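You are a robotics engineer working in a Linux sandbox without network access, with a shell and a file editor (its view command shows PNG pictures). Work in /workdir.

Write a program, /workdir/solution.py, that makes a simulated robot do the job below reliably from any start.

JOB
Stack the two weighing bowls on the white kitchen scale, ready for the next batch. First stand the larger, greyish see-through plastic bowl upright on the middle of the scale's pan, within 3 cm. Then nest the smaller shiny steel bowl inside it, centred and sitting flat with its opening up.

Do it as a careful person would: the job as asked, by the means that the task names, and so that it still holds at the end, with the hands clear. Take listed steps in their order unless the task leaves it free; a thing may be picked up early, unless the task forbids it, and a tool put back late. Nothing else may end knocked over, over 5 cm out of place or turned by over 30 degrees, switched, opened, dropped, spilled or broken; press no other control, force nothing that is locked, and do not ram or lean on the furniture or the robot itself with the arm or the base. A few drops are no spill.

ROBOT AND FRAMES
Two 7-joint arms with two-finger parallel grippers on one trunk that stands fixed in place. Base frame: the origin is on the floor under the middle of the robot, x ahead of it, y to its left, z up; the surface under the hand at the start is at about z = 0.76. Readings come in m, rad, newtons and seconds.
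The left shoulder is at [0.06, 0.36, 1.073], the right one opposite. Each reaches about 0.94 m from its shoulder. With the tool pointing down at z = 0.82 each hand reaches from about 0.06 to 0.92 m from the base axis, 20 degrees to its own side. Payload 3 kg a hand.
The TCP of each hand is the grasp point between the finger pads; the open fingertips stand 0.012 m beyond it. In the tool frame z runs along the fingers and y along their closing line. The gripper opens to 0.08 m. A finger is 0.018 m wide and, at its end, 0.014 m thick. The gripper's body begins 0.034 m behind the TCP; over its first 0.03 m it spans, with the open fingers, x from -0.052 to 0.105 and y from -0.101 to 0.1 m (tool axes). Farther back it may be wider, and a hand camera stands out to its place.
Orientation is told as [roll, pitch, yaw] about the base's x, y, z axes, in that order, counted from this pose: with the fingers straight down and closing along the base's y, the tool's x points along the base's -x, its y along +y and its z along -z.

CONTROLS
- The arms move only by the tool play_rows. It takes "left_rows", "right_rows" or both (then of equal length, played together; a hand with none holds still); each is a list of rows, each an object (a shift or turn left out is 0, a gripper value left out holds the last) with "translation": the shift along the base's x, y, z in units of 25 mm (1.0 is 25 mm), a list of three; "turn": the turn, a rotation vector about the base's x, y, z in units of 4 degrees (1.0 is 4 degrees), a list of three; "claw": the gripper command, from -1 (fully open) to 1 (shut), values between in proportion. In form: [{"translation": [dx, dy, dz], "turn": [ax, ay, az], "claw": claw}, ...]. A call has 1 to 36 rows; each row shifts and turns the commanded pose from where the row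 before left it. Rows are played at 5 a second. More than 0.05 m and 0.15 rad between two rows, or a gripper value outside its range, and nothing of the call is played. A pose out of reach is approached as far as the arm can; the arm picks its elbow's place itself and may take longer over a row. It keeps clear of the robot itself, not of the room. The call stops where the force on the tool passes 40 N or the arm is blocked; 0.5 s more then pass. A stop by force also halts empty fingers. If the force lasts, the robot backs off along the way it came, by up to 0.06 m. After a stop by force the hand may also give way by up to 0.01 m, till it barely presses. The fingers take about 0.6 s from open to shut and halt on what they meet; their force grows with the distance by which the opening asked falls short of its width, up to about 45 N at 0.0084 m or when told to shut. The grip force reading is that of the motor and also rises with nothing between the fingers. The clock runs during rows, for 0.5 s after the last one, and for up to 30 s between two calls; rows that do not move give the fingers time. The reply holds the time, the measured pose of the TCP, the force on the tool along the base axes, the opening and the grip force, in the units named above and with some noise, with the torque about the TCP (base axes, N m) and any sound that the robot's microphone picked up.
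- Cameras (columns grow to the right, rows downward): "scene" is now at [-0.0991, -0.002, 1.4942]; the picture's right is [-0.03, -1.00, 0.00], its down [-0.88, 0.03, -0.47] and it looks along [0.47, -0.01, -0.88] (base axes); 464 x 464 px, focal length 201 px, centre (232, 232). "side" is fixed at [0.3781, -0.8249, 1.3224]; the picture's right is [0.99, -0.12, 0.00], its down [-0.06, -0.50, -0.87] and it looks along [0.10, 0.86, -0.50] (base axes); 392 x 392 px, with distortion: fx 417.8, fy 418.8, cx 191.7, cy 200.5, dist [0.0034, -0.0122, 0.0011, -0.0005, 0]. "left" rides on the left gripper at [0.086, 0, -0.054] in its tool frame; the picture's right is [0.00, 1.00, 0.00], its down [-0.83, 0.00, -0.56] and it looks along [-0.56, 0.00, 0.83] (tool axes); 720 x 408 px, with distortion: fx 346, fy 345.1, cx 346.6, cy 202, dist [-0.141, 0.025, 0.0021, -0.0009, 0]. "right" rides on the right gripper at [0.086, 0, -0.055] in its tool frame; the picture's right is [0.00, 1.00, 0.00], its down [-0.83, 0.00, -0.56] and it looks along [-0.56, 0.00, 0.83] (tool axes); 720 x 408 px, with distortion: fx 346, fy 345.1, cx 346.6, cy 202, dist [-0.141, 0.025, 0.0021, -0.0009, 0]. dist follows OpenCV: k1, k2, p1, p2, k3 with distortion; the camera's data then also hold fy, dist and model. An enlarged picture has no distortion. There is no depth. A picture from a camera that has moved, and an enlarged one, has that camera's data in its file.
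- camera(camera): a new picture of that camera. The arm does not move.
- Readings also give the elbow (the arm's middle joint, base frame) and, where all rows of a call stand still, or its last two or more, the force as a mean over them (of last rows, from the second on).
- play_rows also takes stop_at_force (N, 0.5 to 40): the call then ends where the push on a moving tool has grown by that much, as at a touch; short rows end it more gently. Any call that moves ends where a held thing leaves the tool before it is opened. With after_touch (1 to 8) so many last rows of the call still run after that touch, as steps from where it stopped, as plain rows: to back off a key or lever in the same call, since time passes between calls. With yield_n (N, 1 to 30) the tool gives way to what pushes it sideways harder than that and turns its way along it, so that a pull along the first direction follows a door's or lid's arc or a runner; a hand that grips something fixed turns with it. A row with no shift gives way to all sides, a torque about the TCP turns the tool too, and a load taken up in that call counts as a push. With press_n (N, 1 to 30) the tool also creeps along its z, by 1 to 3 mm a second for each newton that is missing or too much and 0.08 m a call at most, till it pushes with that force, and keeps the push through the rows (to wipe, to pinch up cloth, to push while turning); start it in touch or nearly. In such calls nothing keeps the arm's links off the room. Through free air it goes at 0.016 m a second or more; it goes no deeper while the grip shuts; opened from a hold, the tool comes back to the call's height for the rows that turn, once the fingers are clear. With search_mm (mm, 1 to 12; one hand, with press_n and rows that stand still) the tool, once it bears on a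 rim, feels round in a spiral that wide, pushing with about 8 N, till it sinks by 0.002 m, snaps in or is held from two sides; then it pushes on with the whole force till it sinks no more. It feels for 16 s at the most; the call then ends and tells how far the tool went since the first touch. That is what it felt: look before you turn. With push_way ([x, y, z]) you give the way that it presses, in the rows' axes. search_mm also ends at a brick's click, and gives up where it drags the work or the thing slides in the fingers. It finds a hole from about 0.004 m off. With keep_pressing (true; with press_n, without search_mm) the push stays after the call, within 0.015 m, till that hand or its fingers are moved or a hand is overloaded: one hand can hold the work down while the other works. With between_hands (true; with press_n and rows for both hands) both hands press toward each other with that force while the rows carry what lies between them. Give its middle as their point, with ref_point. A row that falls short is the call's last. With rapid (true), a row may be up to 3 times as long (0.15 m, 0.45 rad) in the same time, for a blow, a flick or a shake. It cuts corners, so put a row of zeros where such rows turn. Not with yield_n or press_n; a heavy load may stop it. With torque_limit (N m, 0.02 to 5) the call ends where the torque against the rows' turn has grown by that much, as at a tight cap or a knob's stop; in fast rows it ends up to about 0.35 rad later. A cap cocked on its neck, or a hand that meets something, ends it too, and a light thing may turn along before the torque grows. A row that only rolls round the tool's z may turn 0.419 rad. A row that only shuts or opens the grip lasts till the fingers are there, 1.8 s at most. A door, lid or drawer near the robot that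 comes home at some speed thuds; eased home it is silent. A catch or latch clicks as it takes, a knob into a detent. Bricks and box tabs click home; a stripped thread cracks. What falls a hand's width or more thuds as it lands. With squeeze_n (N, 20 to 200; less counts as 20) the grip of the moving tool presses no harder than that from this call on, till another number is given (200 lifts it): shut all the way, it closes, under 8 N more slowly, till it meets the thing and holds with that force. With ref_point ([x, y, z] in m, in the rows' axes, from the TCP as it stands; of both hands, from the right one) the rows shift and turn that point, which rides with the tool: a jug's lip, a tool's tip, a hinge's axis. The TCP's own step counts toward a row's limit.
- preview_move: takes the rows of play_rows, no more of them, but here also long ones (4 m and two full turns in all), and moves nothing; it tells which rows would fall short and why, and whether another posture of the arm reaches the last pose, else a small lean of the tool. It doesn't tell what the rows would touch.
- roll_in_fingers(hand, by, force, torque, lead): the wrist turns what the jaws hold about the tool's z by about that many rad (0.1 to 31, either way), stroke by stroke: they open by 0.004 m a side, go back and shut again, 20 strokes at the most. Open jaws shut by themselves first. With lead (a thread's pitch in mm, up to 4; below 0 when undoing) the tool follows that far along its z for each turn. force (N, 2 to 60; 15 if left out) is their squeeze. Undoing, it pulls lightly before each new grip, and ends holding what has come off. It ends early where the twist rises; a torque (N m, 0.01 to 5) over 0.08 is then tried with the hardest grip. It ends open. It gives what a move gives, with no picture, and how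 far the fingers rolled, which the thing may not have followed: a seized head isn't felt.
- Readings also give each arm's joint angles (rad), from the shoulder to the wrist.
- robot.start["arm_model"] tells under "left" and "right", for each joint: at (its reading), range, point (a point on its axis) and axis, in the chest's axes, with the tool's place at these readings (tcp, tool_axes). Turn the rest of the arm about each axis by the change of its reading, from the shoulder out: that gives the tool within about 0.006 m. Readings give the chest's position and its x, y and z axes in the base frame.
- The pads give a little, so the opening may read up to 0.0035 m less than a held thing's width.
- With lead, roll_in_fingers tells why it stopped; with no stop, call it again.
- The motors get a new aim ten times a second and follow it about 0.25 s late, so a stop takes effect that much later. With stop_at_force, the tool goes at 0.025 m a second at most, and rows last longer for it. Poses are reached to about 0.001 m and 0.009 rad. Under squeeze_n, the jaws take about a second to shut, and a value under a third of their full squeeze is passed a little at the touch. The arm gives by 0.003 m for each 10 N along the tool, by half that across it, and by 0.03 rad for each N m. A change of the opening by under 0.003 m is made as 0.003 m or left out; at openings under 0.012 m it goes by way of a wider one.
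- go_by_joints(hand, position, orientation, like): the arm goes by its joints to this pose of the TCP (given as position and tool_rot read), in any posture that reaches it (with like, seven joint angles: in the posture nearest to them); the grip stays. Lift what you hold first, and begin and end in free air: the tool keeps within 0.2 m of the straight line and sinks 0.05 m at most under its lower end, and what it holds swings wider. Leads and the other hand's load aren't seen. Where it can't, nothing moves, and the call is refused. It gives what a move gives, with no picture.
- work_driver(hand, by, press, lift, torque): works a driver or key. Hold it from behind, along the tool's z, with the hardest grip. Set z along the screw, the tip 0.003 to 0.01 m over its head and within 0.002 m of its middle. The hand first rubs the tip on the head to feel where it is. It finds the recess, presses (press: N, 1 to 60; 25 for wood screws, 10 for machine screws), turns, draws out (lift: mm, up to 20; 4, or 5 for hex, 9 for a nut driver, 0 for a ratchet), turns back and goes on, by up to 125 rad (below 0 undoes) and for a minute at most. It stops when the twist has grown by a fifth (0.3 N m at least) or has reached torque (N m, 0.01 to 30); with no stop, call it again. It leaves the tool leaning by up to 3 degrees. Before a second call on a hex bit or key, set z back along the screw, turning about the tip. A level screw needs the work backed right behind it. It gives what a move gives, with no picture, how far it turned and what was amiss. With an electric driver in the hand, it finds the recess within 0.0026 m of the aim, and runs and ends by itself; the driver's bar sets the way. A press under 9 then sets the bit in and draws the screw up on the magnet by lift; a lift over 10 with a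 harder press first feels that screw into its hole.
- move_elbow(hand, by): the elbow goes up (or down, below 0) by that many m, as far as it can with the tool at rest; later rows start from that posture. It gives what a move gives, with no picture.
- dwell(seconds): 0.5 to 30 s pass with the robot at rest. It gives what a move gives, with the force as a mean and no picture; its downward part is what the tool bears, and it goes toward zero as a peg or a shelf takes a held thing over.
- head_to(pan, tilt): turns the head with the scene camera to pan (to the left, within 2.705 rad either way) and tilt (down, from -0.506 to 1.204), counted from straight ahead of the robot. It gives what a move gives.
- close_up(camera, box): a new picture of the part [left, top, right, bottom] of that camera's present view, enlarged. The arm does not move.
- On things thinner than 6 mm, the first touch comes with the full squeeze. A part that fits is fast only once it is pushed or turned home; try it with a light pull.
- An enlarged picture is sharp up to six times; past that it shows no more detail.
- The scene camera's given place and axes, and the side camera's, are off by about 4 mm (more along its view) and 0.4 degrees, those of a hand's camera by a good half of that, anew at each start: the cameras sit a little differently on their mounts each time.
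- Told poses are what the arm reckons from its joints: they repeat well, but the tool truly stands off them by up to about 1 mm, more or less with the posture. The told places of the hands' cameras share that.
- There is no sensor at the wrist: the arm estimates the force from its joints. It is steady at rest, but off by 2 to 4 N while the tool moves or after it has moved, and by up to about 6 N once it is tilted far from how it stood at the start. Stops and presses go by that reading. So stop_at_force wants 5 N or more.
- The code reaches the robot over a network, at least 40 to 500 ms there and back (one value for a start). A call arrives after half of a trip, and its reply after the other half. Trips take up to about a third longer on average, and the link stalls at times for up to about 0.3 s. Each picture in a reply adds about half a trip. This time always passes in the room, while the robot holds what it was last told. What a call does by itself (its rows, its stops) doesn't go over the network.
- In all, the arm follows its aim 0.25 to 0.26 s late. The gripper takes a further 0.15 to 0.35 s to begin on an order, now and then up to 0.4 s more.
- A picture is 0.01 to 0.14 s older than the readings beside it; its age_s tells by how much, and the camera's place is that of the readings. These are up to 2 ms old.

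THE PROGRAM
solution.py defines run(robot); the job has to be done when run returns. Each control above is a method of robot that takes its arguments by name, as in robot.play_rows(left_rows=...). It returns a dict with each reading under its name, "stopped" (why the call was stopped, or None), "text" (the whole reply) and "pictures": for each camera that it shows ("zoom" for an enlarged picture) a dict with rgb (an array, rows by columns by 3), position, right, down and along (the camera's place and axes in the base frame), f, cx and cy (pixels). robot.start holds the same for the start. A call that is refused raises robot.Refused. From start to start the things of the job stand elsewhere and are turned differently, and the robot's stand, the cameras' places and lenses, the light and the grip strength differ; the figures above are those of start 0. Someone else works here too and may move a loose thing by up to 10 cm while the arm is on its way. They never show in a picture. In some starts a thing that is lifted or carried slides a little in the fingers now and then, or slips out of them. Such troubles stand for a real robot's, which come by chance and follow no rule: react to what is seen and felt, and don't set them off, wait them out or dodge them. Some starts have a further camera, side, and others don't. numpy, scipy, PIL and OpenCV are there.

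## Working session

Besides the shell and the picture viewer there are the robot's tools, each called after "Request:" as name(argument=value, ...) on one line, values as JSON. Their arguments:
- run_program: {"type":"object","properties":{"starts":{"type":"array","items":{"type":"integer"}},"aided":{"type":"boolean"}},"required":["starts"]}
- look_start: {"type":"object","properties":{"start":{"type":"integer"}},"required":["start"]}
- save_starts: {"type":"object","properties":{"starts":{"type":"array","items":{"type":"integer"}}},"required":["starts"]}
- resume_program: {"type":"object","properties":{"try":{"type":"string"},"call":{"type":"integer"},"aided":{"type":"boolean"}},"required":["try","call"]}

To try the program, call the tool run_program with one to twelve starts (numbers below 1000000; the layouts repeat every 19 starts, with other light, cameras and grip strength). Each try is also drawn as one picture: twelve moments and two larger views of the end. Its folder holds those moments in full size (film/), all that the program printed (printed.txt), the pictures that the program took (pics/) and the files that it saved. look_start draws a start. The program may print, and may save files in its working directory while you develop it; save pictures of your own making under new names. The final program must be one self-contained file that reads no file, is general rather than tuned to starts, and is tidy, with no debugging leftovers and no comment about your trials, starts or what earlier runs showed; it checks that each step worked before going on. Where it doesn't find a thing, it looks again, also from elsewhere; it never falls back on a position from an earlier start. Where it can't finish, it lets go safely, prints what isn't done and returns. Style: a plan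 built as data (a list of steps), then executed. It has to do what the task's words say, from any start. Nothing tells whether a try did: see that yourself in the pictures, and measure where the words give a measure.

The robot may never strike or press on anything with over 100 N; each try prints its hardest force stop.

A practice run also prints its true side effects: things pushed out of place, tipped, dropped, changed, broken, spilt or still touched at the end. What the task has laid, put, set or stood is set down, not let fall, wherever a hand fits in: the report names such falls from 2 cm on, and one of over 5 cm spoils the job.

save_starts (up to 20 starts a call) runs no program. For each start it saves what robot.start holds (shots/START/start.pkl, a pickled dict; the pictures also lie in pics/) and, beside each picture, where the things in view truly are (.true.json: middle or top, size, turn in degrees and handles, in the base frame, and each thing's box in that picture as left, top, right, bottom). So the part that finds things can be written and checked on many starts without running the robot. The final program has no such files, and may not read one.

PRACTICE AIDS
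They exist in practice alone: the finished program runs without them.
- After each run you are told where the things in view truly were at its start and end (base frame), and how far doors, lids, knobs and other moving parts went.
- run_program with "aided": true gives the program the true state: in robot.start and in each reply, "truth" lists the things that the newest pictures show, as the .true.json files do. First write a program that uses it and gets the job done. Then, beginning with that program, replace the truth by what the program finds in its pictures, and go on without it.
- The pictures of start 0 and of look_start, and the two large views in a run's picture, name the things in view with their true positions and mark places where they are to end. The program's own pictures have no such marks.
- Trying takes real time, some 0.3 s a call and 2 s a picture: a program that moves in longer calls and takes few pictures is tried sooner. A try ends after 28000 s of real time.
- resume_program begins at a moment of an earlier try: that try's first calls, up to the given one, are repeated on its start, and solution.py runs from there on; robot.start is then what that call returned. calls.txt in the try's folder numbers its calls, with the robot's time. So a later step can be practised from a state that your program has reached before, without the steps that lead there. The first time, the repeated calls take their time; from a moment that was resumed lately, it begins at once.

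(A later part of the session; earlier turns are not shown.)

View /workdir/dev/sc0.png

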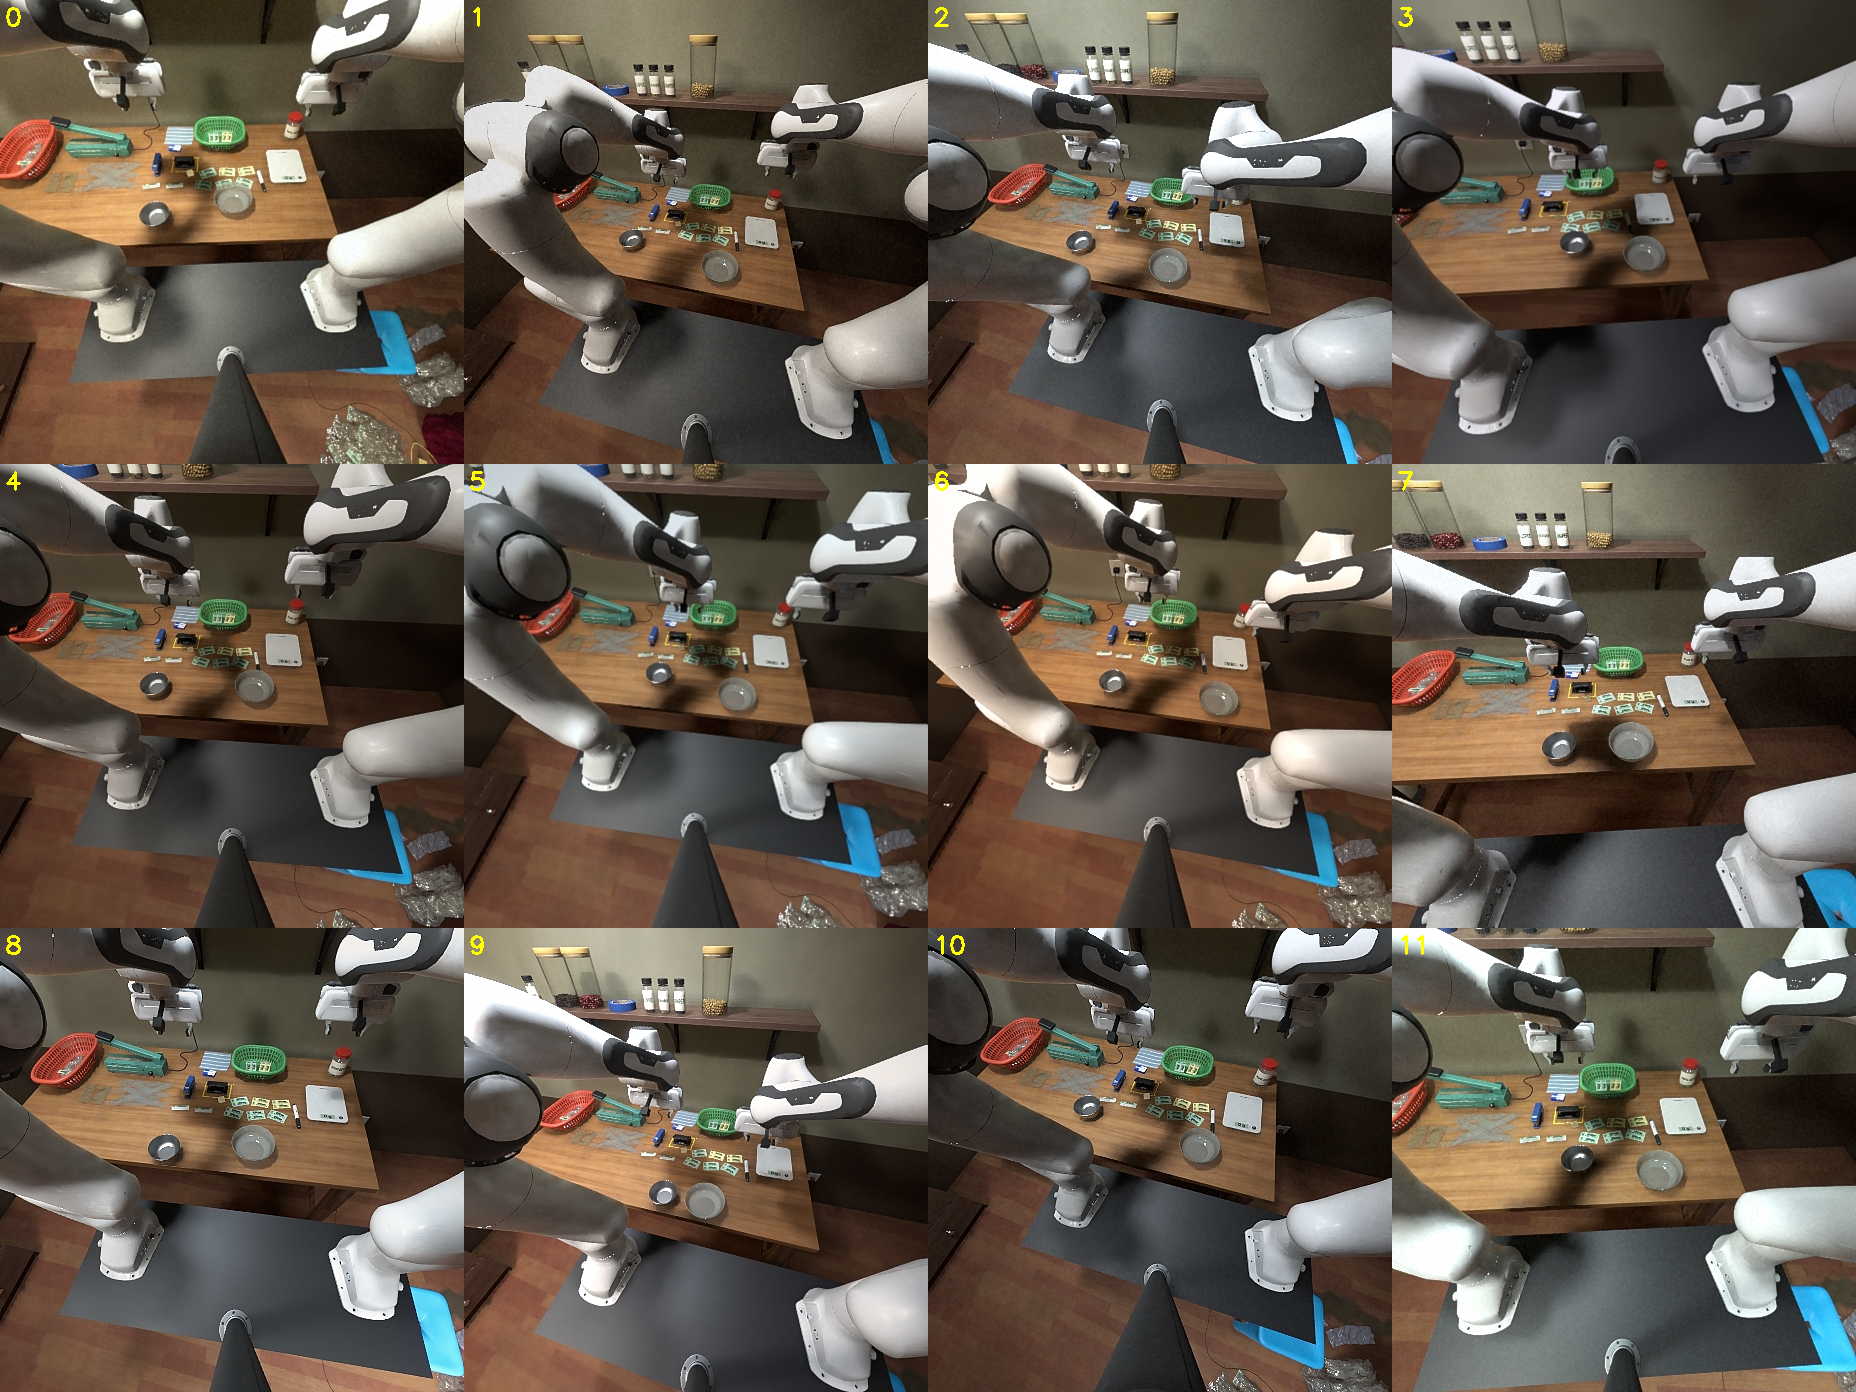

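View /workdir/dev/sd0.png

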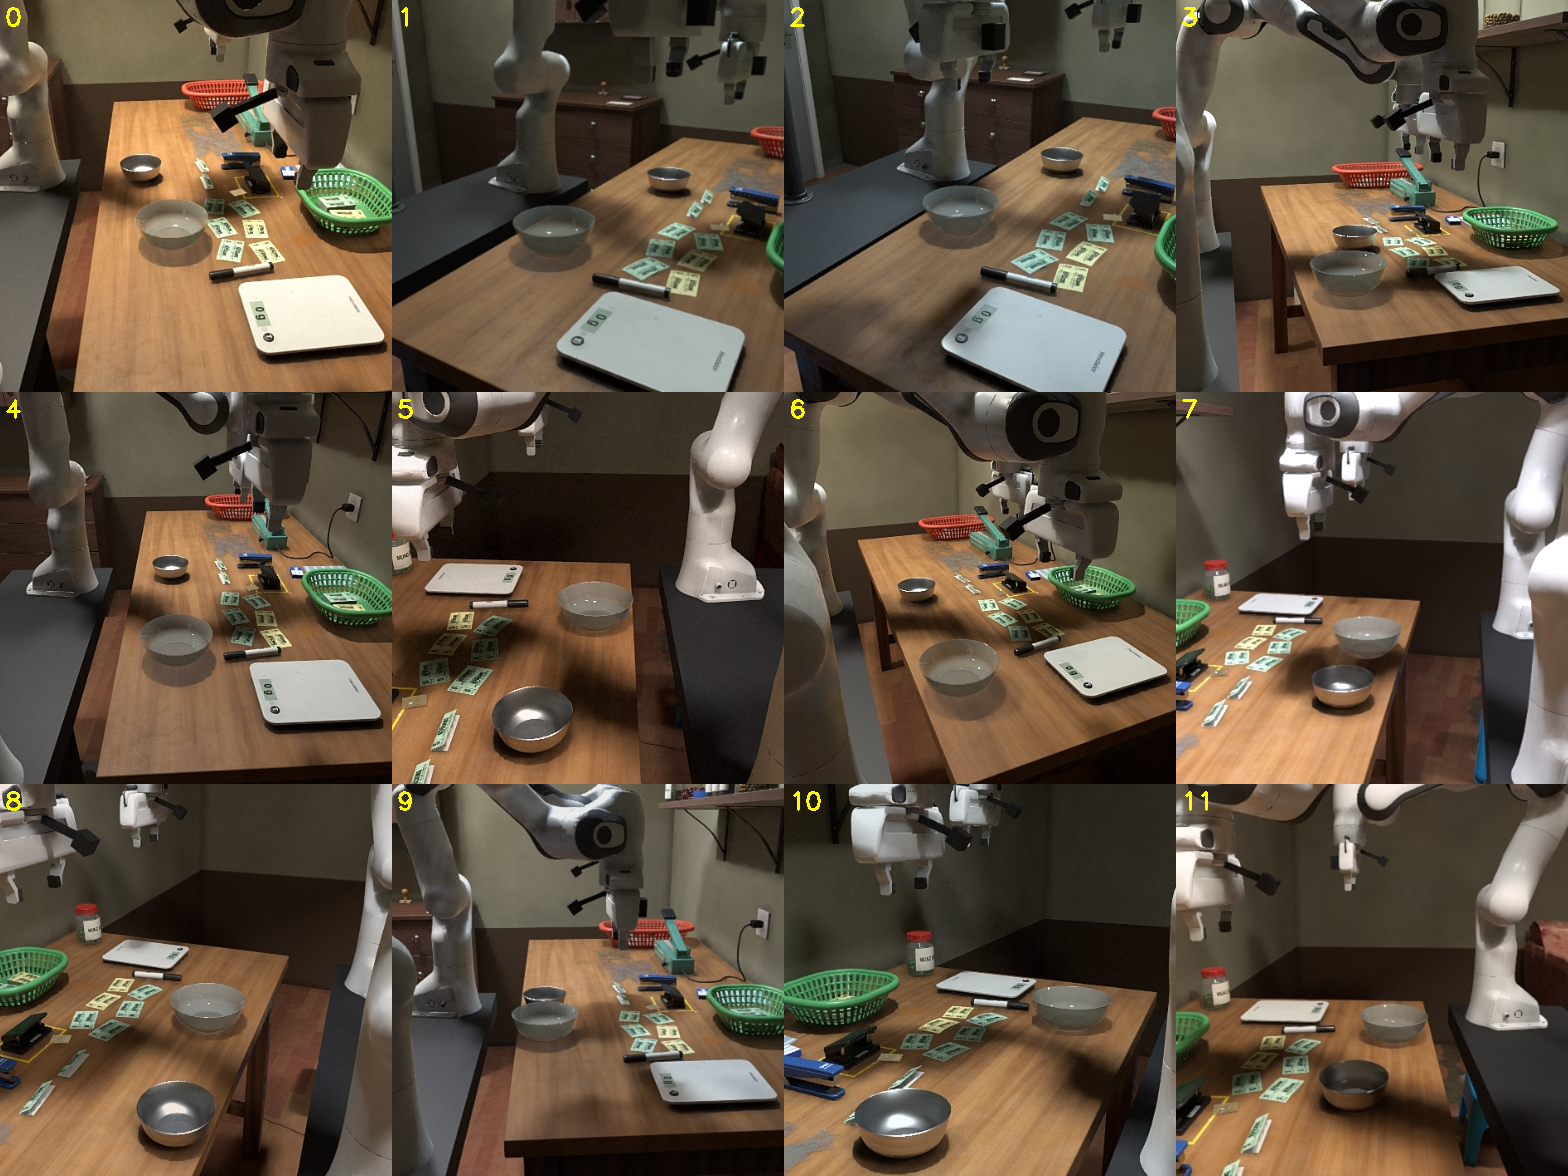

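```bash
cd /workdir; cat > dev/base.py <<'E'
import numpy as np, pickle
from scipy.spatial.transform import Rotation as Rot
R0=np.diag([-1.,1.,-1.])
class B:
    def __init__(s,robot):
        s.r=robot; s.st=dict(robot.start); s.n=0
    def up(s,rep):
        s.st.update(rep); return rep
    def pose(s,h):
        return np.array(s.st[h+'_position']), Rot.from_euler('xyz',s.st[h+'_tool_rot']).as_matrix()
    def rows(s,h,p,R,step=0.04,astep=0.13,claw=None):
        p0,Q=s.pose(h); d=np.array(p)-p0; w=Rot.from_matrix(R@Q.T).as_rotvec()
        n=max(1,int(np.ceil(max(np.linalg.norm(d)/step,np.linalg.norm(w)/astep))))
        row={'translation':list(map(float,d/n/0.025)),'turn':list(map(float,np.degrees(w)/n/4))}
        if claw is not None: row['claw']=claw
        return [row]*n
    def go(s,h,p,R,step=0.04,claw=None,**k):
        rows=s.rows(h,p,R,step,claw=claw)
        rep=s.up(s.r.play_rows(**{h+'_rows':rows},**k))
        print('go',h,np.round(p,4),'->',rep[h+'_position'],rep[h+'_tool_rot'],'F',rep[h+'_wrist_force'],'w',rep[h+'_grip_width'],rep['stopped'],list(rep.get('pictures',{})),rep['time'])
        return rep
    def claw(s,h,c,n=1,**k):
        rep=s.up(s.r.play_rows(**{h+'_rows':[{'claw':c}]*n},**k))
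        print('claw',h,c,rep[h+'_position'],rep[h+'_tool_rot'],'F',rep[h+'_wrist_force'],rep[h+'_torque'],'w',rep[h+'_grip_width'],rep[h+'_grasp_force'],rep['stopped'],rep['time'])
        return rep
    def save(s,name,rep):
        pickle.dump(rep,open(name+'.pkl','wb'))
    def cam(s,c,name):
        rep=s.up(s.r.camera(camera=c)); s.save(name,rep); return rep
def E(r=0,p=0,y=0): return Rot.from_euler('xyz',[r,p,y],degrees=True).as_matrix()
def truth(rep,name):
    for t in rep['truth']:
        if t['name']==name: return t
E
cat dev/base.py > solution.py; cat >> solution.py <<'E'
def run(robot):
    b=B(robot)
    print(type(robot.start['truth']))
    P=np.array([0.43,-0.03,0.79]); S=np.array([0.364,0.293,0.785])
    rep=b.go('right',[0.40,-0.15,1.02],E()); print(rep['text']); print(rep.keys())
    rep=b.go('right',P+[-0.05,0,0.2],E()); b.cam('right','p1')
    rep=b.go('right',P+[0,-0.075,0.09],E()); b.cam('right','p2')
    rep=robot.head_to(pan=0,tilt=0.95); print(rep['text'],list(rep['pictures'])); b.save('h',rep)
    rep=robot.close_up(camera='scene',box=[140,150,330,290]); b.save('z',rep); print(rep['text'],{k:(v if k!='rgb' else v.shape) for k,v in rep['pictures']['zoom'].items()})
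    rep=robot.close_up(camera='side',box=[130,190,220,270]); b.save('zs1',rep)
    b.go('right',[0.5,-0.3,1.05],E())
    rep=robot.close_up(camera='side',box=[130,190,220,270]); b.save('zs2',rep)
    rep=robot.close_up(camera='side',box=[110,140,175,200]); b.save('zs3',rep)
    b.go('left',S+[-0.05,0,0.2],E()); b.cam('left','s1')
    b.go('left',S+[-0.08,0,0.07],E()); b.cam('left','s2')
    b.go('left',S+[-0.08,0,0.2],E())
    for h,p,R in (('right',[0.34,0.445,0.8],E(0,0,0)),('right',[0.34,0.3,0.8],E(0,0,0)),('left',[0.668,-0.14,0.82],E()),('left',[0.668,-0.24,0.82],E())):
        p0,Q=b.pose(h); d=(np.array(p)-p0)/0.025
        rep=robot.preview_move(**{h+'_rows':[{'translation':list(map(float,d))}]})
        print(rep)
E
```

```text
(no output)
```

Request:
run_program(starts=[0], aided=true)

```text
start 0: the program ran to its end; ended at 17 s after 20 calls; force stops 0; side effects: none; picture: runs/002_start0/film.png
truly, at the start (base frame, m): plastic bowl middle [0.43, -0.03, 0.79], turned 180.0 degrees; kitchen scale pan top [0.668, -0.3, 0.778], turned -90.0 degrees; steel bowl middle [0.364, 0.293, 0.785], turned -105.0 degrees; kitchen scale tare button middle [0.564, -0.355, 0.779], slid to -0.0 (shut 0.0, open 0.002); kitchen scale middle [0.65, -0.3, 0.769], turned -90.0 degrees; stapler arm middle [0.671, 0.33, 0.8], turned to -0.0 degrees (shut 0.0, open 4.0); punch lever middle [0.687, 0.2, 0.799], turned to -0.0 degrees (shut 0.0, open 22.0); punch pins middle [0.681, 0.2, 0.795], slid to -0.0 (shut 0.0, open 0.008); staple magazine middle [0.671, 0.33, 0.785], turned to -0.0 degrees (shut 0.0, open 7.0); folded label card middle [0.55, 0.24, 0.765], its own corners [[0.539, 0.279, 0.774], [0.545, 0.201, 0.774], [0.541, 0.201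, 0.761], [0.536, 0.278, 0.761]], 62% lying open; folded label card middle [0.551, 0.348, 0.765], its own corners [[0.538, 0.385, 0.774], [0.549, 0.308, 0.774], [0.545, 0.308, 0.762], [0.534, 0.385, 0.762]], 61% lying open; marker pen middle [0.56, -0.17, 0.769], turned -172.0 degrees; stapler middle [0.67, 0.33, 0.775], turned -180.0 degrees; sachet offcut middle [0.629, 0.172, 0.761], its own corners [[0.605, 0.179, 0.761], [0.615, 0.151, 0.761], [0.652, 0.164, 0.761], [0.642, 0.193, 0.761]], 100% lying open; hole punch middle [0.69, 0.2, 0.77], turned -90.0 degrees; jar lid middle [0.89, -0.37, 0.869], turned -90.0 degrees
truly, at the end (base frame, m): plastic bowl middle [0.43, -0.03, 0.79], turned 180.0 degrees; kitchen scale pan top [0.668, -0.3, 0.778], turned -90.0 degrees; steel bowl middle [0.364, 0.293, 0.785], turned -105.0 degrees; kitchen scale tare button middle [0.564, -0.355, 0.779], slid to -0.0 (shut 0.0, open 0.002); marker pen middle [0.56, -0.17, 0.769], turned -172.0 degrees; kitchen scale middle [0.65, -0.3, 0.769], turned -90.0 degrees; folded label card middle [0.55, 0.24, 0.765], its own corners [[0.539, 0.279, 0.774], [0.545, 0.201, 0.774], [0.541, 0.201, 0.761], [0.536, 0.278, 0.761]], 62% lying open; folded label card middle [0.551, 0.348, 0.765], its own corners [[0.538, 0.385, 0.774], [0.549, 0.308, 0.774], [0.545, 0.308, 0.762], [0.534, 0.385, 0.762]], 61% lying open; label card middle [0.555, -0.088, 0.762], its own corners [[0.544, -0.043, 0.76], [0.517, -0.116, 0.76], [0.566, -0.133, 0.76], [0.593, -0.06, 0.76]], 100% lying open; label card middle [0.632, -0.105, 0.761], its own corners [[0.599, -0.072, 0.76], [0.614, -0.148, 0.76], [0.665, -0.138, 0.76], [0.65, -0.062, 0.76]], 100% lying open; label card middle [0.55, 0.105, 0.761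], its own corners [[0.533, 0.148, 0.76], [0.516, 0.072, 0.76], [0.567, 0.061, 0.76], [0.584, 0.138, 0.76]], 100% lying open; label card middle [0.55, 0.005, 0.761], its own corners [[0.515, 0.036, 0.76], [0.534, -0.039, 0.76], [0.585, -0.026, 0.76], [0.566, 0.049, 0.76]], 100% lying open; sachet offcut middle [0.629, 0.172, 0.761], its own corners [[0.605, 0.179, 0.761], [0.615, 0.151, 0.761], [0.652, 0.164, 0.761], [0.642, 0.193, 0.761]], 100% lying open; label card middle [0.63, -0.01, 0.762], its own corners [[0.608, 0.031, 0.76], [0.6, -0.046, 0.76], [0.652, -0.051, 0.76], [0.66, 0.026, 0.76]], 100% lying open; stapler arm middle [0.671, 0.33, 0.8], turned to -0.0 degrees (shut 0.0, open 4.0); jar lid middle [0.89, -0.37, 0.869], turned -90.0 degrees
truly, parts that move: kitchen scale tare button slides from 0 (shut) to 2 (open) mm: -0 at the start, -0 to -0 on the way, -0 at the end; stapler arm turns from 0 (shut) to 4 (open) degrees: -0 at the start, -0 to -0 on the way, -0 at the end; punch lever turns from 0 (shut) to 22 (open) degrees: -0 at the start, -0 to -0 on the way, -0 at the end; punch pins slides from 0 (shut) to 8 (open) mm: -0 at the start, -0 to -0 on the way, -0 at the end; staple magazine turns from 0 (shut) to 7 (open) degrees: -0 at the start, -0 to -0 on the way, -0 at the end
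 0.201, 0.761], [0.536, 0.278, 0.761]], 'lies_open': 0.62}, {'name': 'folded label card', 'centre': [0.551, 0.348, 0.765], 'corners': [[0.545, 0.308, 0.762], [0.571, 0.311, 0.76], [0.56, 0.389, 0.76], [0.534, 0.385, 0.762]], 'top_z': 0.774, 'own_corners': [[0.538, 0.385, 0.774], [0.549, 0.308, 0.774], [0.545, 0.308, 0.762], [0.534, 0.385, 0.762]], 'lies_open': 0.61}, {'name': 'label card', 'centre': [0.555, -0.088, 0.762], 'corners': [[0.566, -0.133, 0.76], [0.593, -0.06, 0.76], [0.544, -0.043, 0.76], [0.517, -0.116, 0.76]], 'top_z': 0.763, 'own_corners': [[0.544, -0.043, 0.76], [0.517, -0.116, 0.76], [0.566, -0.133, 0.76], [0.593, -0.06, 0.76]], 'lies_open': 1.0}, {'name': 'label card', 'centre': [0.632, -0.105, 0.761], 'corners': [[0.614, -0.148, 0.76], [0.665, -0.138, 0.76], [0.65, -0.062, 0.76], [0.599, -0.072, 0.76]], 'top_z': 0.762, 'own_corners': [[0.599, -0.072, 0.76], [0.614, -0.148, 0.76], [0.665, -0.138, 0.76], [0.65, -0.062, 0.76]], 'lies_open': 1.0}, {'name': 'label card', 'centre': [0.55, 0.105, 0.761], 'corners': [[0.567, 0.061, 0.76], [0.584, 0.138, 0.76], [0.533, 0.148, 0.76], [0.516, 0.072, 0.76]], 'top_z': 0.762, 'own_corners': [[0.533, 0.148, 0.76], [0.516, 0.072, 0.76], [0.567, 0.061, 0.76], [0.584, 0.138, 0.76]], 'lies_open': 1.0}, {'name': 'label card', 'centre': [0.55, 0.005, 0.761], 'corners': [[0.534, -0.039, 0.76], [0.585, -0.026, 0.76], [0.566, 0.049, 0.76], [0.515, 0.036, 0.76]], 'top_z': 0.762, 'own_corners': [[0.515, 0.036, 0.76], [0.534, -0.039, 0.76], [0.585, -0.026, 0.76], [0.566, 0.049, 0.76]], 'lies_open': 1.0}, {'name': 'sachet offcut', 'centre': [0.629, 0.172, 0.761], 'corners': [[0.615, 0.151, 0.761], [0.652, 0.164, 0.761], [0.642, 0.193, 0.761], [0.605, 0.179, 0.761]], 'top_z': 0.761, 'own_corners': [[0.605, 0.179, 0.761], [0.615,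 0.151, 0.761], [0.652, 0.164, 0.761], [0.642, 0.193, 0.761]], 'lies_open': 1.0}, {'name': 'label card', 'centre': [0.63, -0.01, 0.762], 'corners': [[0.652, -0.051, 0.76], [0.66, 0.026, 0.76], [0.608, 0.031, 0.76], [0.6, -0.046, 0.76]], 'top_z': 0.763, 'own_corners': [[0.608, 0.031, 0.76], [0.6, -0.046, 0.76], [0.652, -0.051, 0.76], [0.66, 0.026, 0.76]], 'lies_open': 1.0}, {'name': 'stapler arm', 'centre': [0.671, 0.33, 0.8], 'moves': 'turns', 'axis': [0.0, -1.0, 0.0], 'pivot': [0.721, 0.33, 0.784], 'now': -0.0, 'shut_open': [0.0, 4.0]}, {'name': 'jar lid', 'centre': [0.89, -0.37, 0.869], 'size': [0.068, 0.068, 0.015], 'yaw': -90.0, 'tilt': 0, 'foot_top_z': [0.861, 0.876]}], 'pictures': {}}
```

```bash
cd /workdir/runs/002_start0; ls . pics; cut -c1-700 printed.txt; cat calls.txt | cut -c1-200
```

```text
.:
calls.txt
film
film.png
h.pkl
p1.pkl
p2.pkl
pics
printed.txt
s1.pkl
s2.pkl
solution.py
z.pkl
zs1.pkl
zs2.pkl
zs3.pkl

pics:
000_left.json
000_left.png
000_right.json
000_right.png
000_scene.json
000_scene.png
000_side.json
000_side.png
003_right.json
003_right.png
006_right.json
006_right.png
008_zoom.json
008_zoom.png
009_zoom.json
009_zoom.png
011_zoom.json
011_zoom.png
012_zoom.json
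012_zoom.png
015_left.json
015_left.png
017_left.json
017_left.png
<class 'list'>
go right [ 0.4  -0.15  1.02] -> [0.4, -0.1501, 1.0201] [-0.002, -0.001, -0.002] F [2.1, -2.7, 1.2] w 0.0799 None [] 2.0
time: 2.0
left_position: [0.5751, 0.2725, 1.1137]
left_tool_rot: [0.002, 0.001, -0.002]
left_wrist_force: [0.3, -0.3, -0.2]
left_torque: [0.03, 0.04, -0.01]
left_grip_width: 0.0799
left_grasp_force: 0.0
left_joint angles: [0.089, -0.105, 0.077, 2.079, 0.007, 1.169, 0.162]
left_elbow: [0.1082, 0.349, 1.3962]
right_position: [0.4, -0.1501, 1.0201]
right_tool_rot: [-0.002, -0.001, -0.002]
right_wrist_force: [2.1, -2.7, 1.2]
right_torque: [0.34, 0.26, 0.04]
right_grip_width: 0.0799
right_grasp_force: 0.0
right_joint angles: [0.267, -0.401, 0.284, 2.615, 0.134, 0.918, 0.45]
right_elbow: [0.005, -0.3509, 1.3949]
right joints allow a turn about the tool's z of: [2.269, -5.061]
chest position: [0.0001, -0.0001, 1.073]
chest axes: [[1.0, 0.0, -0.0001], [0.0, 1.0, 0.0001], [0.0001, -0.0001, 1.0]]
head pan, tilt: [-0.031, 1.08]
dict_keys(['stopped', 'text', 'time', 'left_position', 'left_tool_rot', 'left_wrist_force', 'left_torque', 'left_grip_width', 'left_grasp_force', 'left_joint angles', 'left_elbow', 'right_position', 'right_tool_rot', 'right_wrist_force', 'right_torque', 'right_grip_width', 'right_grasp_force', 'right_joint angles', 'right_elbow', "right joints allow a turn about the tool's z of", 'chest position', 'chest axes', 'head pan, tilt', 'truth', 'pictures'])
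go right [ 0.38 -0.03  0.99] -> [0.3802, -0.0302, 0.9897] [-0.004, 0.0, 0.0] F [1.0, -1.6, 0.8] w 0.0799 None [] 3.5
go right [ 0.43  -0.105  0.88 ] -> [0.4304, -0.1051, 0.8802] [0.007, 0.003, 0.003] F [0.6, -0.4, 0.6] w 0.0799 None [] 5.4
time: 6.9
left_position: [0.575, 0.2728, 1.1138]
left_tool_rot: [0.002, 0.001, -0.002]
left_wrist_force: [-0.1, -0.3, -0.5]
left_torque: [0.01, 0.01, -0.15]
left_grip_width: 0.0799
left_grasp_force: 0.1
left_joint angles: [0.089, -0.105, 0.077, 2.079, 0.007, 1.169, 0.162]
left_elbow: [0.1082, 0.349, 1.3962]
right_position: [0.4302, -0.105, 0.8804]
right_tool_rot: [0.005, 0.002, 0.003]
right_wrist_force: [0.0, -0.8, 0.4]
right_torque: [0.24, 0.01, 0.0]
right_grip_width: 0.0799
right_grasp_force: 0.1
right_joint angles: [0.222, 0.07, 0.374, 2.571, -0.04, 0.504, 0.627]
right_elbow: [0.1501, -0.3089, 1.3829]
chest position: [-0.0, -0.0, 1.073]
chest axes: [[1.0, 0.0, 0.0], [0.0, 1.0, 0.0], [0.0, 0.0, 1.0]]
head pan, tilt: [0.002, 0.949] []
2.44 times; it has an f, cx and cy of its own {'position': array([-9.0600e-02,  1.0000e-04,  1.5033e+00]), 'right': array([ 0.0013, -1.    ,  0.    ]), 'down': array([-0.8133, -0.001 , -0.5818]), 'along': array([ 5.818e-01,  7.000e-04, -8.133e-01]), 'f': 491.1, 'cx': 224.7, 'cy': 261.3, 'age_s': 0.048, 'rgb': (464, 464, 3)}
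go right [ 0.5  -0.3   1.05] -> [0.4989, -0.2999, 1.0503] [0.002, 0.0, -0.002] F [1.1, -0.8, 1.2] w 0.0799 None [] 9.8
go left [0.314 0.293 0.985] -> [0.3146, 0.2928, 0.9852] [0.002, -0.002, -0.002] F [0.8, 0.1, -0.4] w 0.0799 None [] 13.0
go left [0.284 0.293 0.855] -> [0.3004, 0.2924, 0.9205] [0.002, 0.002, 0.0] F [1.5, -0.7, 1.0] w 0.0799 None [] 15.2
go left [0.284 0.293 0.985] -> [0.2839, 0.2939, 0.9849] [-0.002, 0.0, 0.002] F [0.3, -0.3, -0.8] w 0.0799 None [] 16.5
{'stopped': None, 'text': 'right hand would fall short: row 1 (row 1: the arm would meet the other arm; short by 0.259 m and 0.0 rad; no clear posture reaches the last pose from here)', 'right hand would fall short': 'row 1 (row 1: the arm would meet the other arm; short by 0.259 m and 0.0 rad; no clear posture reaches the last pose from here)', 'truth': [{'name': 'plastic bowl', 'centre': [0.43, -0.03, 0.79], 'size': [0.164, 0.16, 0.061], 'yaw': 180.0, 'tilt': 0, 'foot_top_z': [0.76, 0.821]}, {'name': 'kitchen scale pan', 'top': [0.668, -0.3, 0.778], 'size': [0.146, 0.14], 'yaw': -90.0}, {'name': 'steel bowl', 'centre': [0.364, 0.293, 0.785], 'size': [0.12, 0.117, 0.051], 'yaw': -105.0, 'ti
{'stopped': None, 'text': 'right hand would fall short: row 1 (row 1: the arm would meet the other arm; short by 0.096 m and 0.0 rad; no clear posture reaches the last pose from here; it does with the tool turned by [0.524, 0.0, 0.0] rad about the base axes)', 'right hand would fall short': 'row 1 (row 1: the arm would meet the other arm; short by 0.096 m and 0.0 rad; no clear posture reaches the last pose from here; it does with the tool turned by [0.524, 0.0, 0.0] rad about the base axes)', 'truth': [{'name': 'plastic bowl', 'centre': [0.43, -0.03, 0.79], 'size': [0.164, 0.16, 0.061], 'yaw': 180.0, 'tilt': 0, 'foot_top_z':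 [0.76, 0.821]}, {'name': 'kitchen scale pan', 'top': [0.668, -0.3, 
{'stopped': None, 'text': 'every row is in reach', 'every row is in reach': '', 'truth': [{'name': 'plastic bowl', 'centre': [0.43, -0.03, 0.79], 'size': [0.164, 0.16, 0.061], 'yaw': 180.0, 'tilt': 0, 'foot_top_z': [0.76, 0.821]}, {'name': 'kitchen scale pan', 'top': [0.668, -0.3, 0.778], 'size': [0.146, 0.14], 'yaw': -90.0}, {'name': 'steel bowl', 'centre': [0.364, 0.293, 0.785], 'size': [0.12, 0.117, 0.051], 'yaw': -105.0, 'tilt': 0, 'foot_top_z': [0.76, 0.811]}, {'name': 'kitchen scale tare button', 'centre': [0.564, -0.355, 0.779], 'handles': [[0.564, -0.355, 0.781]], 'moves': 'slides', 'axis': [0.0, 0.0, -1.0], 'now': -0.0, 'shut_open': [0.0, 0.002]}, {'name': 'marker pen', 'centre': [0
{'stopped': None, 'text': 'left hand would fall short: row 1 (row 1: the arm would meet the other arm; short by 0.204 m and 0.0 rad; no clear posture reaches the last pose from here)', 'left hand would fall short': 'row 1 (row 1: the arm would meet the other arm; short by 0.204 m and 0.0 rad; no clear posture reaches the last pose from here)', 'truth': [{'name': 'plastic bowl', 'centre': [0.43, -0.03, 0.79], 'size': [0.164, 0.16, 0.061], 'yaw': 180.0, 'tilt': 0, 'foot_top_z': [0.76, 0.821]}, {'name': 'kitchen scale pan', 'top': [0.668, -0.3, 0.778], 'size': [0.146, 0.14], 'yaw': -90.0}, {'name': 'steel bowl', 'centre': [0.364, 0.293, 0.785], 'size': [0.12, 0.117, 0.051], 'yaw': -105.0, 'tilt
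1 2.0 s play_rows
2 3.5 s play_rows
3 3.7 s camera
4 5.4 s play_rows
5 5.6 s camera
6 6.9 s head_to
7 7.1 s close_up
8 7.4 s close_up
9 9.8 s play_rows
10 10.0 s close_up
11 10.2 s close_up
12 13.0 s play_rows
13 13.1 s camera
14 15.2 s play_rows
15 15.3 s camera
16 16.5 s play_rows
17 16.7 s preview_move
18 16.9 s preview_move
19 17.1 s preview_move
20 17.3 s preview_move
```

```bash
cd /workdir/runs/002_start0/pics; python3 -c "
import cv2,numpy as np
r=cv2.imread
a=np.vstack([np.hstack([r('003_right.png'),r('006_right.png')]),np.hstack([r('015_left.png'),r('017_left.png')])])
cv2.imwrite('/workdir/dev/a.png',a)
z=[cv2.resize(r(f'{n}_zoom.png'),(700,700),interpolation=cv2.INTER_CUBIC) for n in('008','009','011','012')]
cv2.imwrite('/workdir/dev/b.png',np.vstack([np.hstack(z[:2]),np.hstack(z[2:])]))
"; cat 0{08,09,11,12}_zoom.json
```

```text
{"position": [-0.0906, 0.0001, 1.5033], "right": [0.0013, -1.0, 0.0], "down": [-0.8133, -0.001, -0.5818], "along": [0.5818, 0.0007, -0.8133], "f": 491.1, "cx": 224.7, "cy": 261.3, "age_s": 0.048}{"position": [0.3781, -0.8249, 1.3224], "right": [0.9931, -0.1177, 0.0], "down": [-0.0588, -0.4966, -0.866], "along": [0.1019, 0.86, -0.5], "f": 1820.9, "cx": 268.7, "cy": 67.6, "age_s": 0.02}{"position": [0.3781, -0.8249, 1.3224], "right": [0.9931, -0.1177, 0.0], "down": [-0.0588, -0.4966, -0.866], "along": [0.1019, 0.86, -0.5], "f": 1820.9, "cx": 268.7, "cy": 67.6, "age_s": 0.032}{"position": [0.3781, -0.8249, 1.3224], "right": [0.9931, -0.1177, 0.0], "down": [-0.0588, -0.4966, -0.866], "along": [0.1019, 0.86, -0.5], "f": 2520.0, "cx": 492.4, "cy": 379.4, "age_s": 0.034}
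```

View /workdir/dev/a.png

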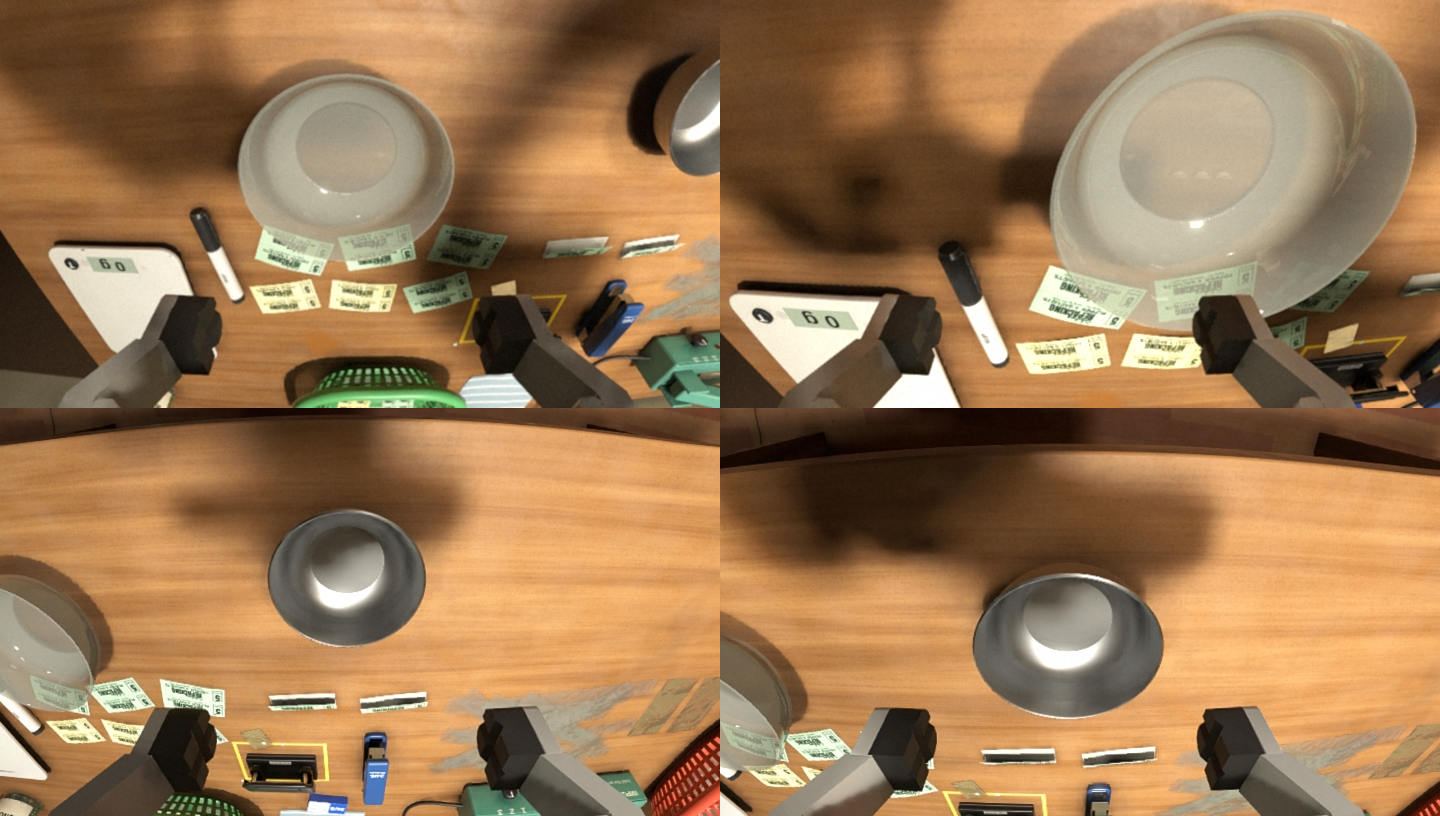

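View /workdir/dev/b.png

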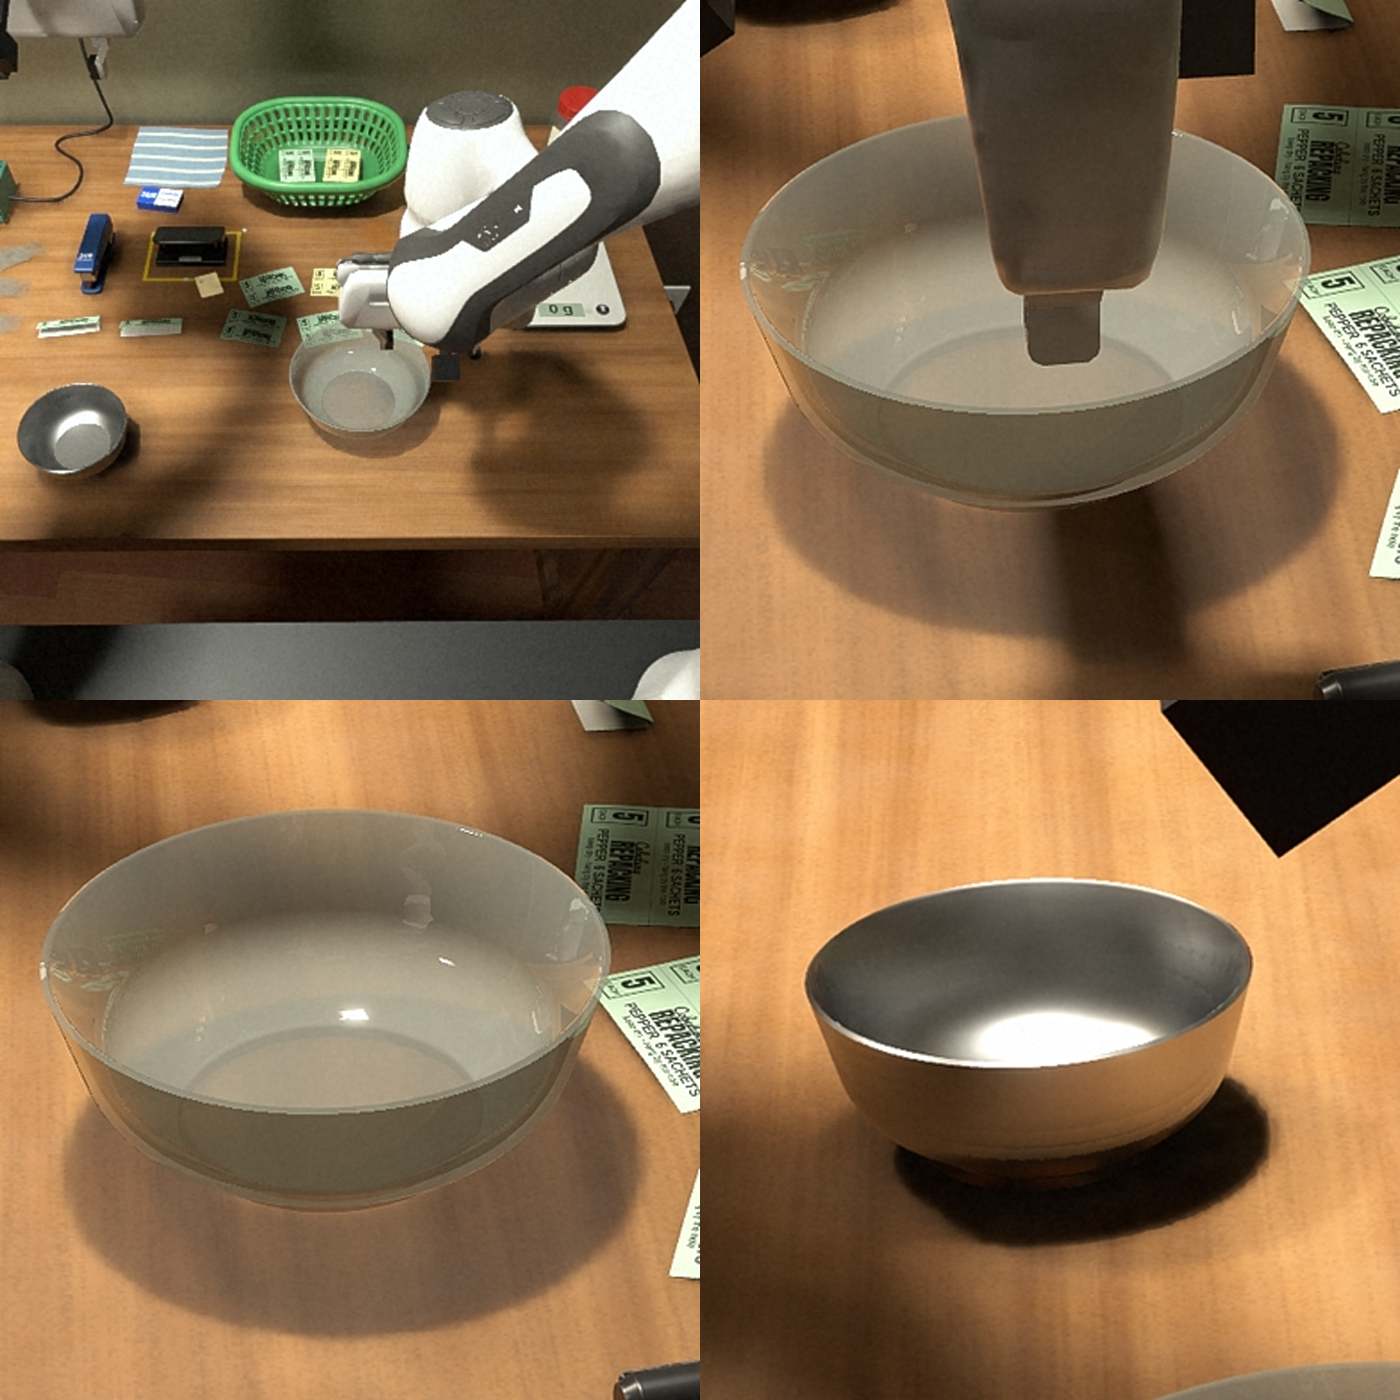

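```bash
cd /workdir; cat > dev/geo.py <<'E'
import numpy as np,cv2,pickle
def project(c,P):
    d=np.asarray(P)-c['position']; z=d@c['along']; x=d@c['right']/z; y=d@c['down']/z
    if 'dist' in c:
        k1,k2,p1,p2,k3=c['dist']; r2=x*x+y*y; g=1+k1*r2+k2*r2*r2+k3*r2**3
        x,y=x*g+2*p1*x*y+p2*(r2+2*x*x), y*g+p1*(r2+2*y*y)+2*p2*x*y
    return np.stack([c['cx']+c['f']*x,c['cy']+c.get('fy',c['f'])*y],-1)
def circ(c,r,z,n=200):
    a=np.linspace(0,2*np.pi,n); return np.c_[c[0]+r*np.cos(a),c[1]+r*np.sin(a),np.full(n,z)]
E
cat > /tmp/t.py <<'E'
import sys; sys.path.insert(0,'dev')
from geo import *
from scipy.optimize import least_squares
out=[]
for f,c0,r,h,rim,sil in (('zs3',[0.364,0.293],0.06,0.051,[(805,985),(1252,962),(1040,878),(1020,1068),(860,915),(1200,910),(880,1050),(1180,1037)],[(812,1015),(825,1055),(845,1100),(870,1128),(900,1148),(940,1165),(960,1180),(1020,1188),(1100,1175),(1130,1155),(1180,1130),(1215,1100),(1230,1070),(1240,1015)]),
    ('zs2',[0.43,-0.03],0.082,0.061,[(40,968),(611,960),(320,809),(330,1115),(120,858),(520,850),(130,1076),(530,1065)],[(50,1010),(72,1068),(100,1110),(150,1155),(225,1192),(320,1212),(420,1197),(500,1160),(560,1105),(585,1060),(603,1005)])):
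    c=pickle.load(open(f'runs/002_start0/{f}.pkl','rb'))['pictures']['zoom']
    off=np.array([700,700]) if f=='zs3' else np.array([0,700])
    k=c['rgb'].shape[0]/700
    rim=(np.array(rim)-off)*k; sil=(np.array(sil)-off)*k
    def res(p):
        u=project(c,circ(p,r,0.76+h,2000)); return [np.linalg.norm(u-q,axis=1).min() for q in rim]
    best=min((least_squares(res,np.array(c0)+[dx,dy],diff_step=1e-3) for dx in(-.01,0,.01) for dy in (-.015,0,.015)),key=lambda s:s.cost); p=best.x; print(p,best.fun.round(1))
    hull=cv2.convexHull(np.vstack([project(c,circ(p,r,.76+h)),sil]).astype(np.float32))
    for z in np.arange(h,-0.001,-0.004):
        for rr in np.arange(r,0,-0.0002):
            if all(cv2.pointPolygonTest(hull,tuple(map(float,q)),True)>-1.0 for q in project(c,circ(p,rr,.76+z,90))): break
        print(round(z,4),round(rr,4))
E
python3 /tmp/t.py
```

```text
[0.3607619  0.29040863] [0.9 0.3 1.  0.4 1.9 1.9 0.3 0.9]
0.051 0.06
0.047 0.0594
0.043 0.0586
0.039 0.0576
0.035 0.0568
0.031 0.0558
0.027 0.0548
0.023 0.0536
0.019 0.0514
0.015 0.0482
0.011 0.0432
0.007 0.0378
0.003 0.0326
[ 0.42733903 -0.03174687] [0.3 0.5 0.3 0.2 1.1 1.8 1.  0.6]
0.061 0.082
0.057 0.0814
0.053 0.0804
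0.049 0.0794
0.045 0.0786
0.041 0.0776
0.037 0.076
0.033 0.0742
0.029 0.0718
0.025 0.0692
0.021 0.066
0.017 0.062
0.013 0.058
0.009 0.0534
0.005 0.0484
0.001 0.0434
```

```bash
cd /workdir; cat dev/base.py > solution.py; cat >> solution.py <<'E'
def show(rep,tag):
    for n in('plastic bowl','steel bowl'):
        t=truth(rep,n)
        if t: print('  ',tag,n,t['centre'],t['yaw'],t['tilt'],t['foot_top_z'])
def run(robot):
    b=B(robot)
    P=np.array([0.43,-0.03,0.76]); S=np.array([0.364,0.293,0.76]); G=np.array([0.668,-0.3,0.778])
    b.go('left',[0.45,0.5,1.1],E())
    b.go('right',[0.45,-0.15,0.95],E(0,0,80))
    rep=robot.close_up(camera='side',box=[130,60,290,220]); b.save('f1',rep)
    b.claw('right',1)
    rep=robot.close_up(camera='side',box=[130,60,290,220]); b.save('f2',rep)
    b.cam('right','shut')
    for c in (0.9,0.8,0.7,0.5,0.0): b.claw('right',c)
    t=13.5
    R=E(t,0,0); z=R@[0,0,-1.]
    rim=P+[0,-0.080,0.061]
    g=rim+z*0.008
    b.go('right',g-z*0.1,R)
    b.cam('right','pre')
    b.go('right',g-z*0.03,R)
    b.go('right',g,R,step=0.01)
    rep=b.cam('right','atp'); show(rep,'before')
    b.claw('right',1)
    rep=b.cam('right','gp'); show(rep,'shut')
    b.go('right',g+[0,0,0.05],R,step=0.015)
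    rep=b.cam('right','hp'); show(rep,'lift')
    rep=robot.dwell(seconds=1); print(rep['right_wrist_force'],rep['right_torque'])
    g2=g-P+G
    b.go('right',g2+[0,0,0.03],R,step=0.025)
    rep=b.cam('right','hp2'); show(rep,'carried')
    rep=b.go('right',g2+[0,0,-0.006],R,step=0.005,stop_at_force=5)
    rep=b.cam('right','hp3'); show(rep,'down')
    b.claw('right',0.3)
    b.go('right',g2-z*0.05,R,step=0.015)
    rep=b.cam('right','rel'); show(rep,'released')
    b.go('right',G+[-0.03,0,0.2],E(),claw=-1)
    rep=b.cam('right','look'); show(rep,'look')
    # steel
    b.claw('right',0)
    Y=E(0,0,-20)
    R=Y@E(t,0,0); z=R@[0,0,-1.]
    g=S+Y@[0,-0.0585,0.051]+z*0.006
    b.go('right',g-z*0.1,R)
    b.go('right',g-z*0.03,R)
    b.go('right',g,R,step=0.01)
    rep=b.cam('right','ats'); show(rep,'before')
    b.claw('right',1)
    rep=b.cam('right','gs'); show(rep,'shut')
    b.go('right',g+[0,0,0.1],R,step=0.015)
    rep=b.cam('right','hs'); show(rep,'lift')
    rep=robot.dwell(seconds=1); print(rep['right_wrist_force'],rep['right_torque'])
    g2=g-S+G+[0,0,0.009]
    b.go('right',g2+[0,0,0.075],R,step=0.025)
    rep=b.cam('right','hs2'); show(rep,'carried')
    b.go('right',g2+[0,0,0.02],R,step=0.015)
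    rep=b.cam('right','hs3'); show(rep,'low')
    rep=b.go('right',g2+[0,0,-0.01],R,step=0.005,stop_at_force=5)
    rep=b.cam('right','hs4'); show(rep,'down')
    rep=robot.close_up(camera='side',box=[230,200,390,360]); b.save('f3',rep)
    b.claw('right',0.7)
    rep=b.cam('right','hs5'); show(rep,'open')
    b.go('right',b.pose('right')[0]-z*0.05,R,step=0.01)
    rep=b.cam('right','rel2'); show(rep,'released')
    b.go('right',G+[-0.03,0,0.2],E(),claw=-1)
    rep=b.cam('right','look2'); show(rep,'look')
E
```

```text
(no output)
```

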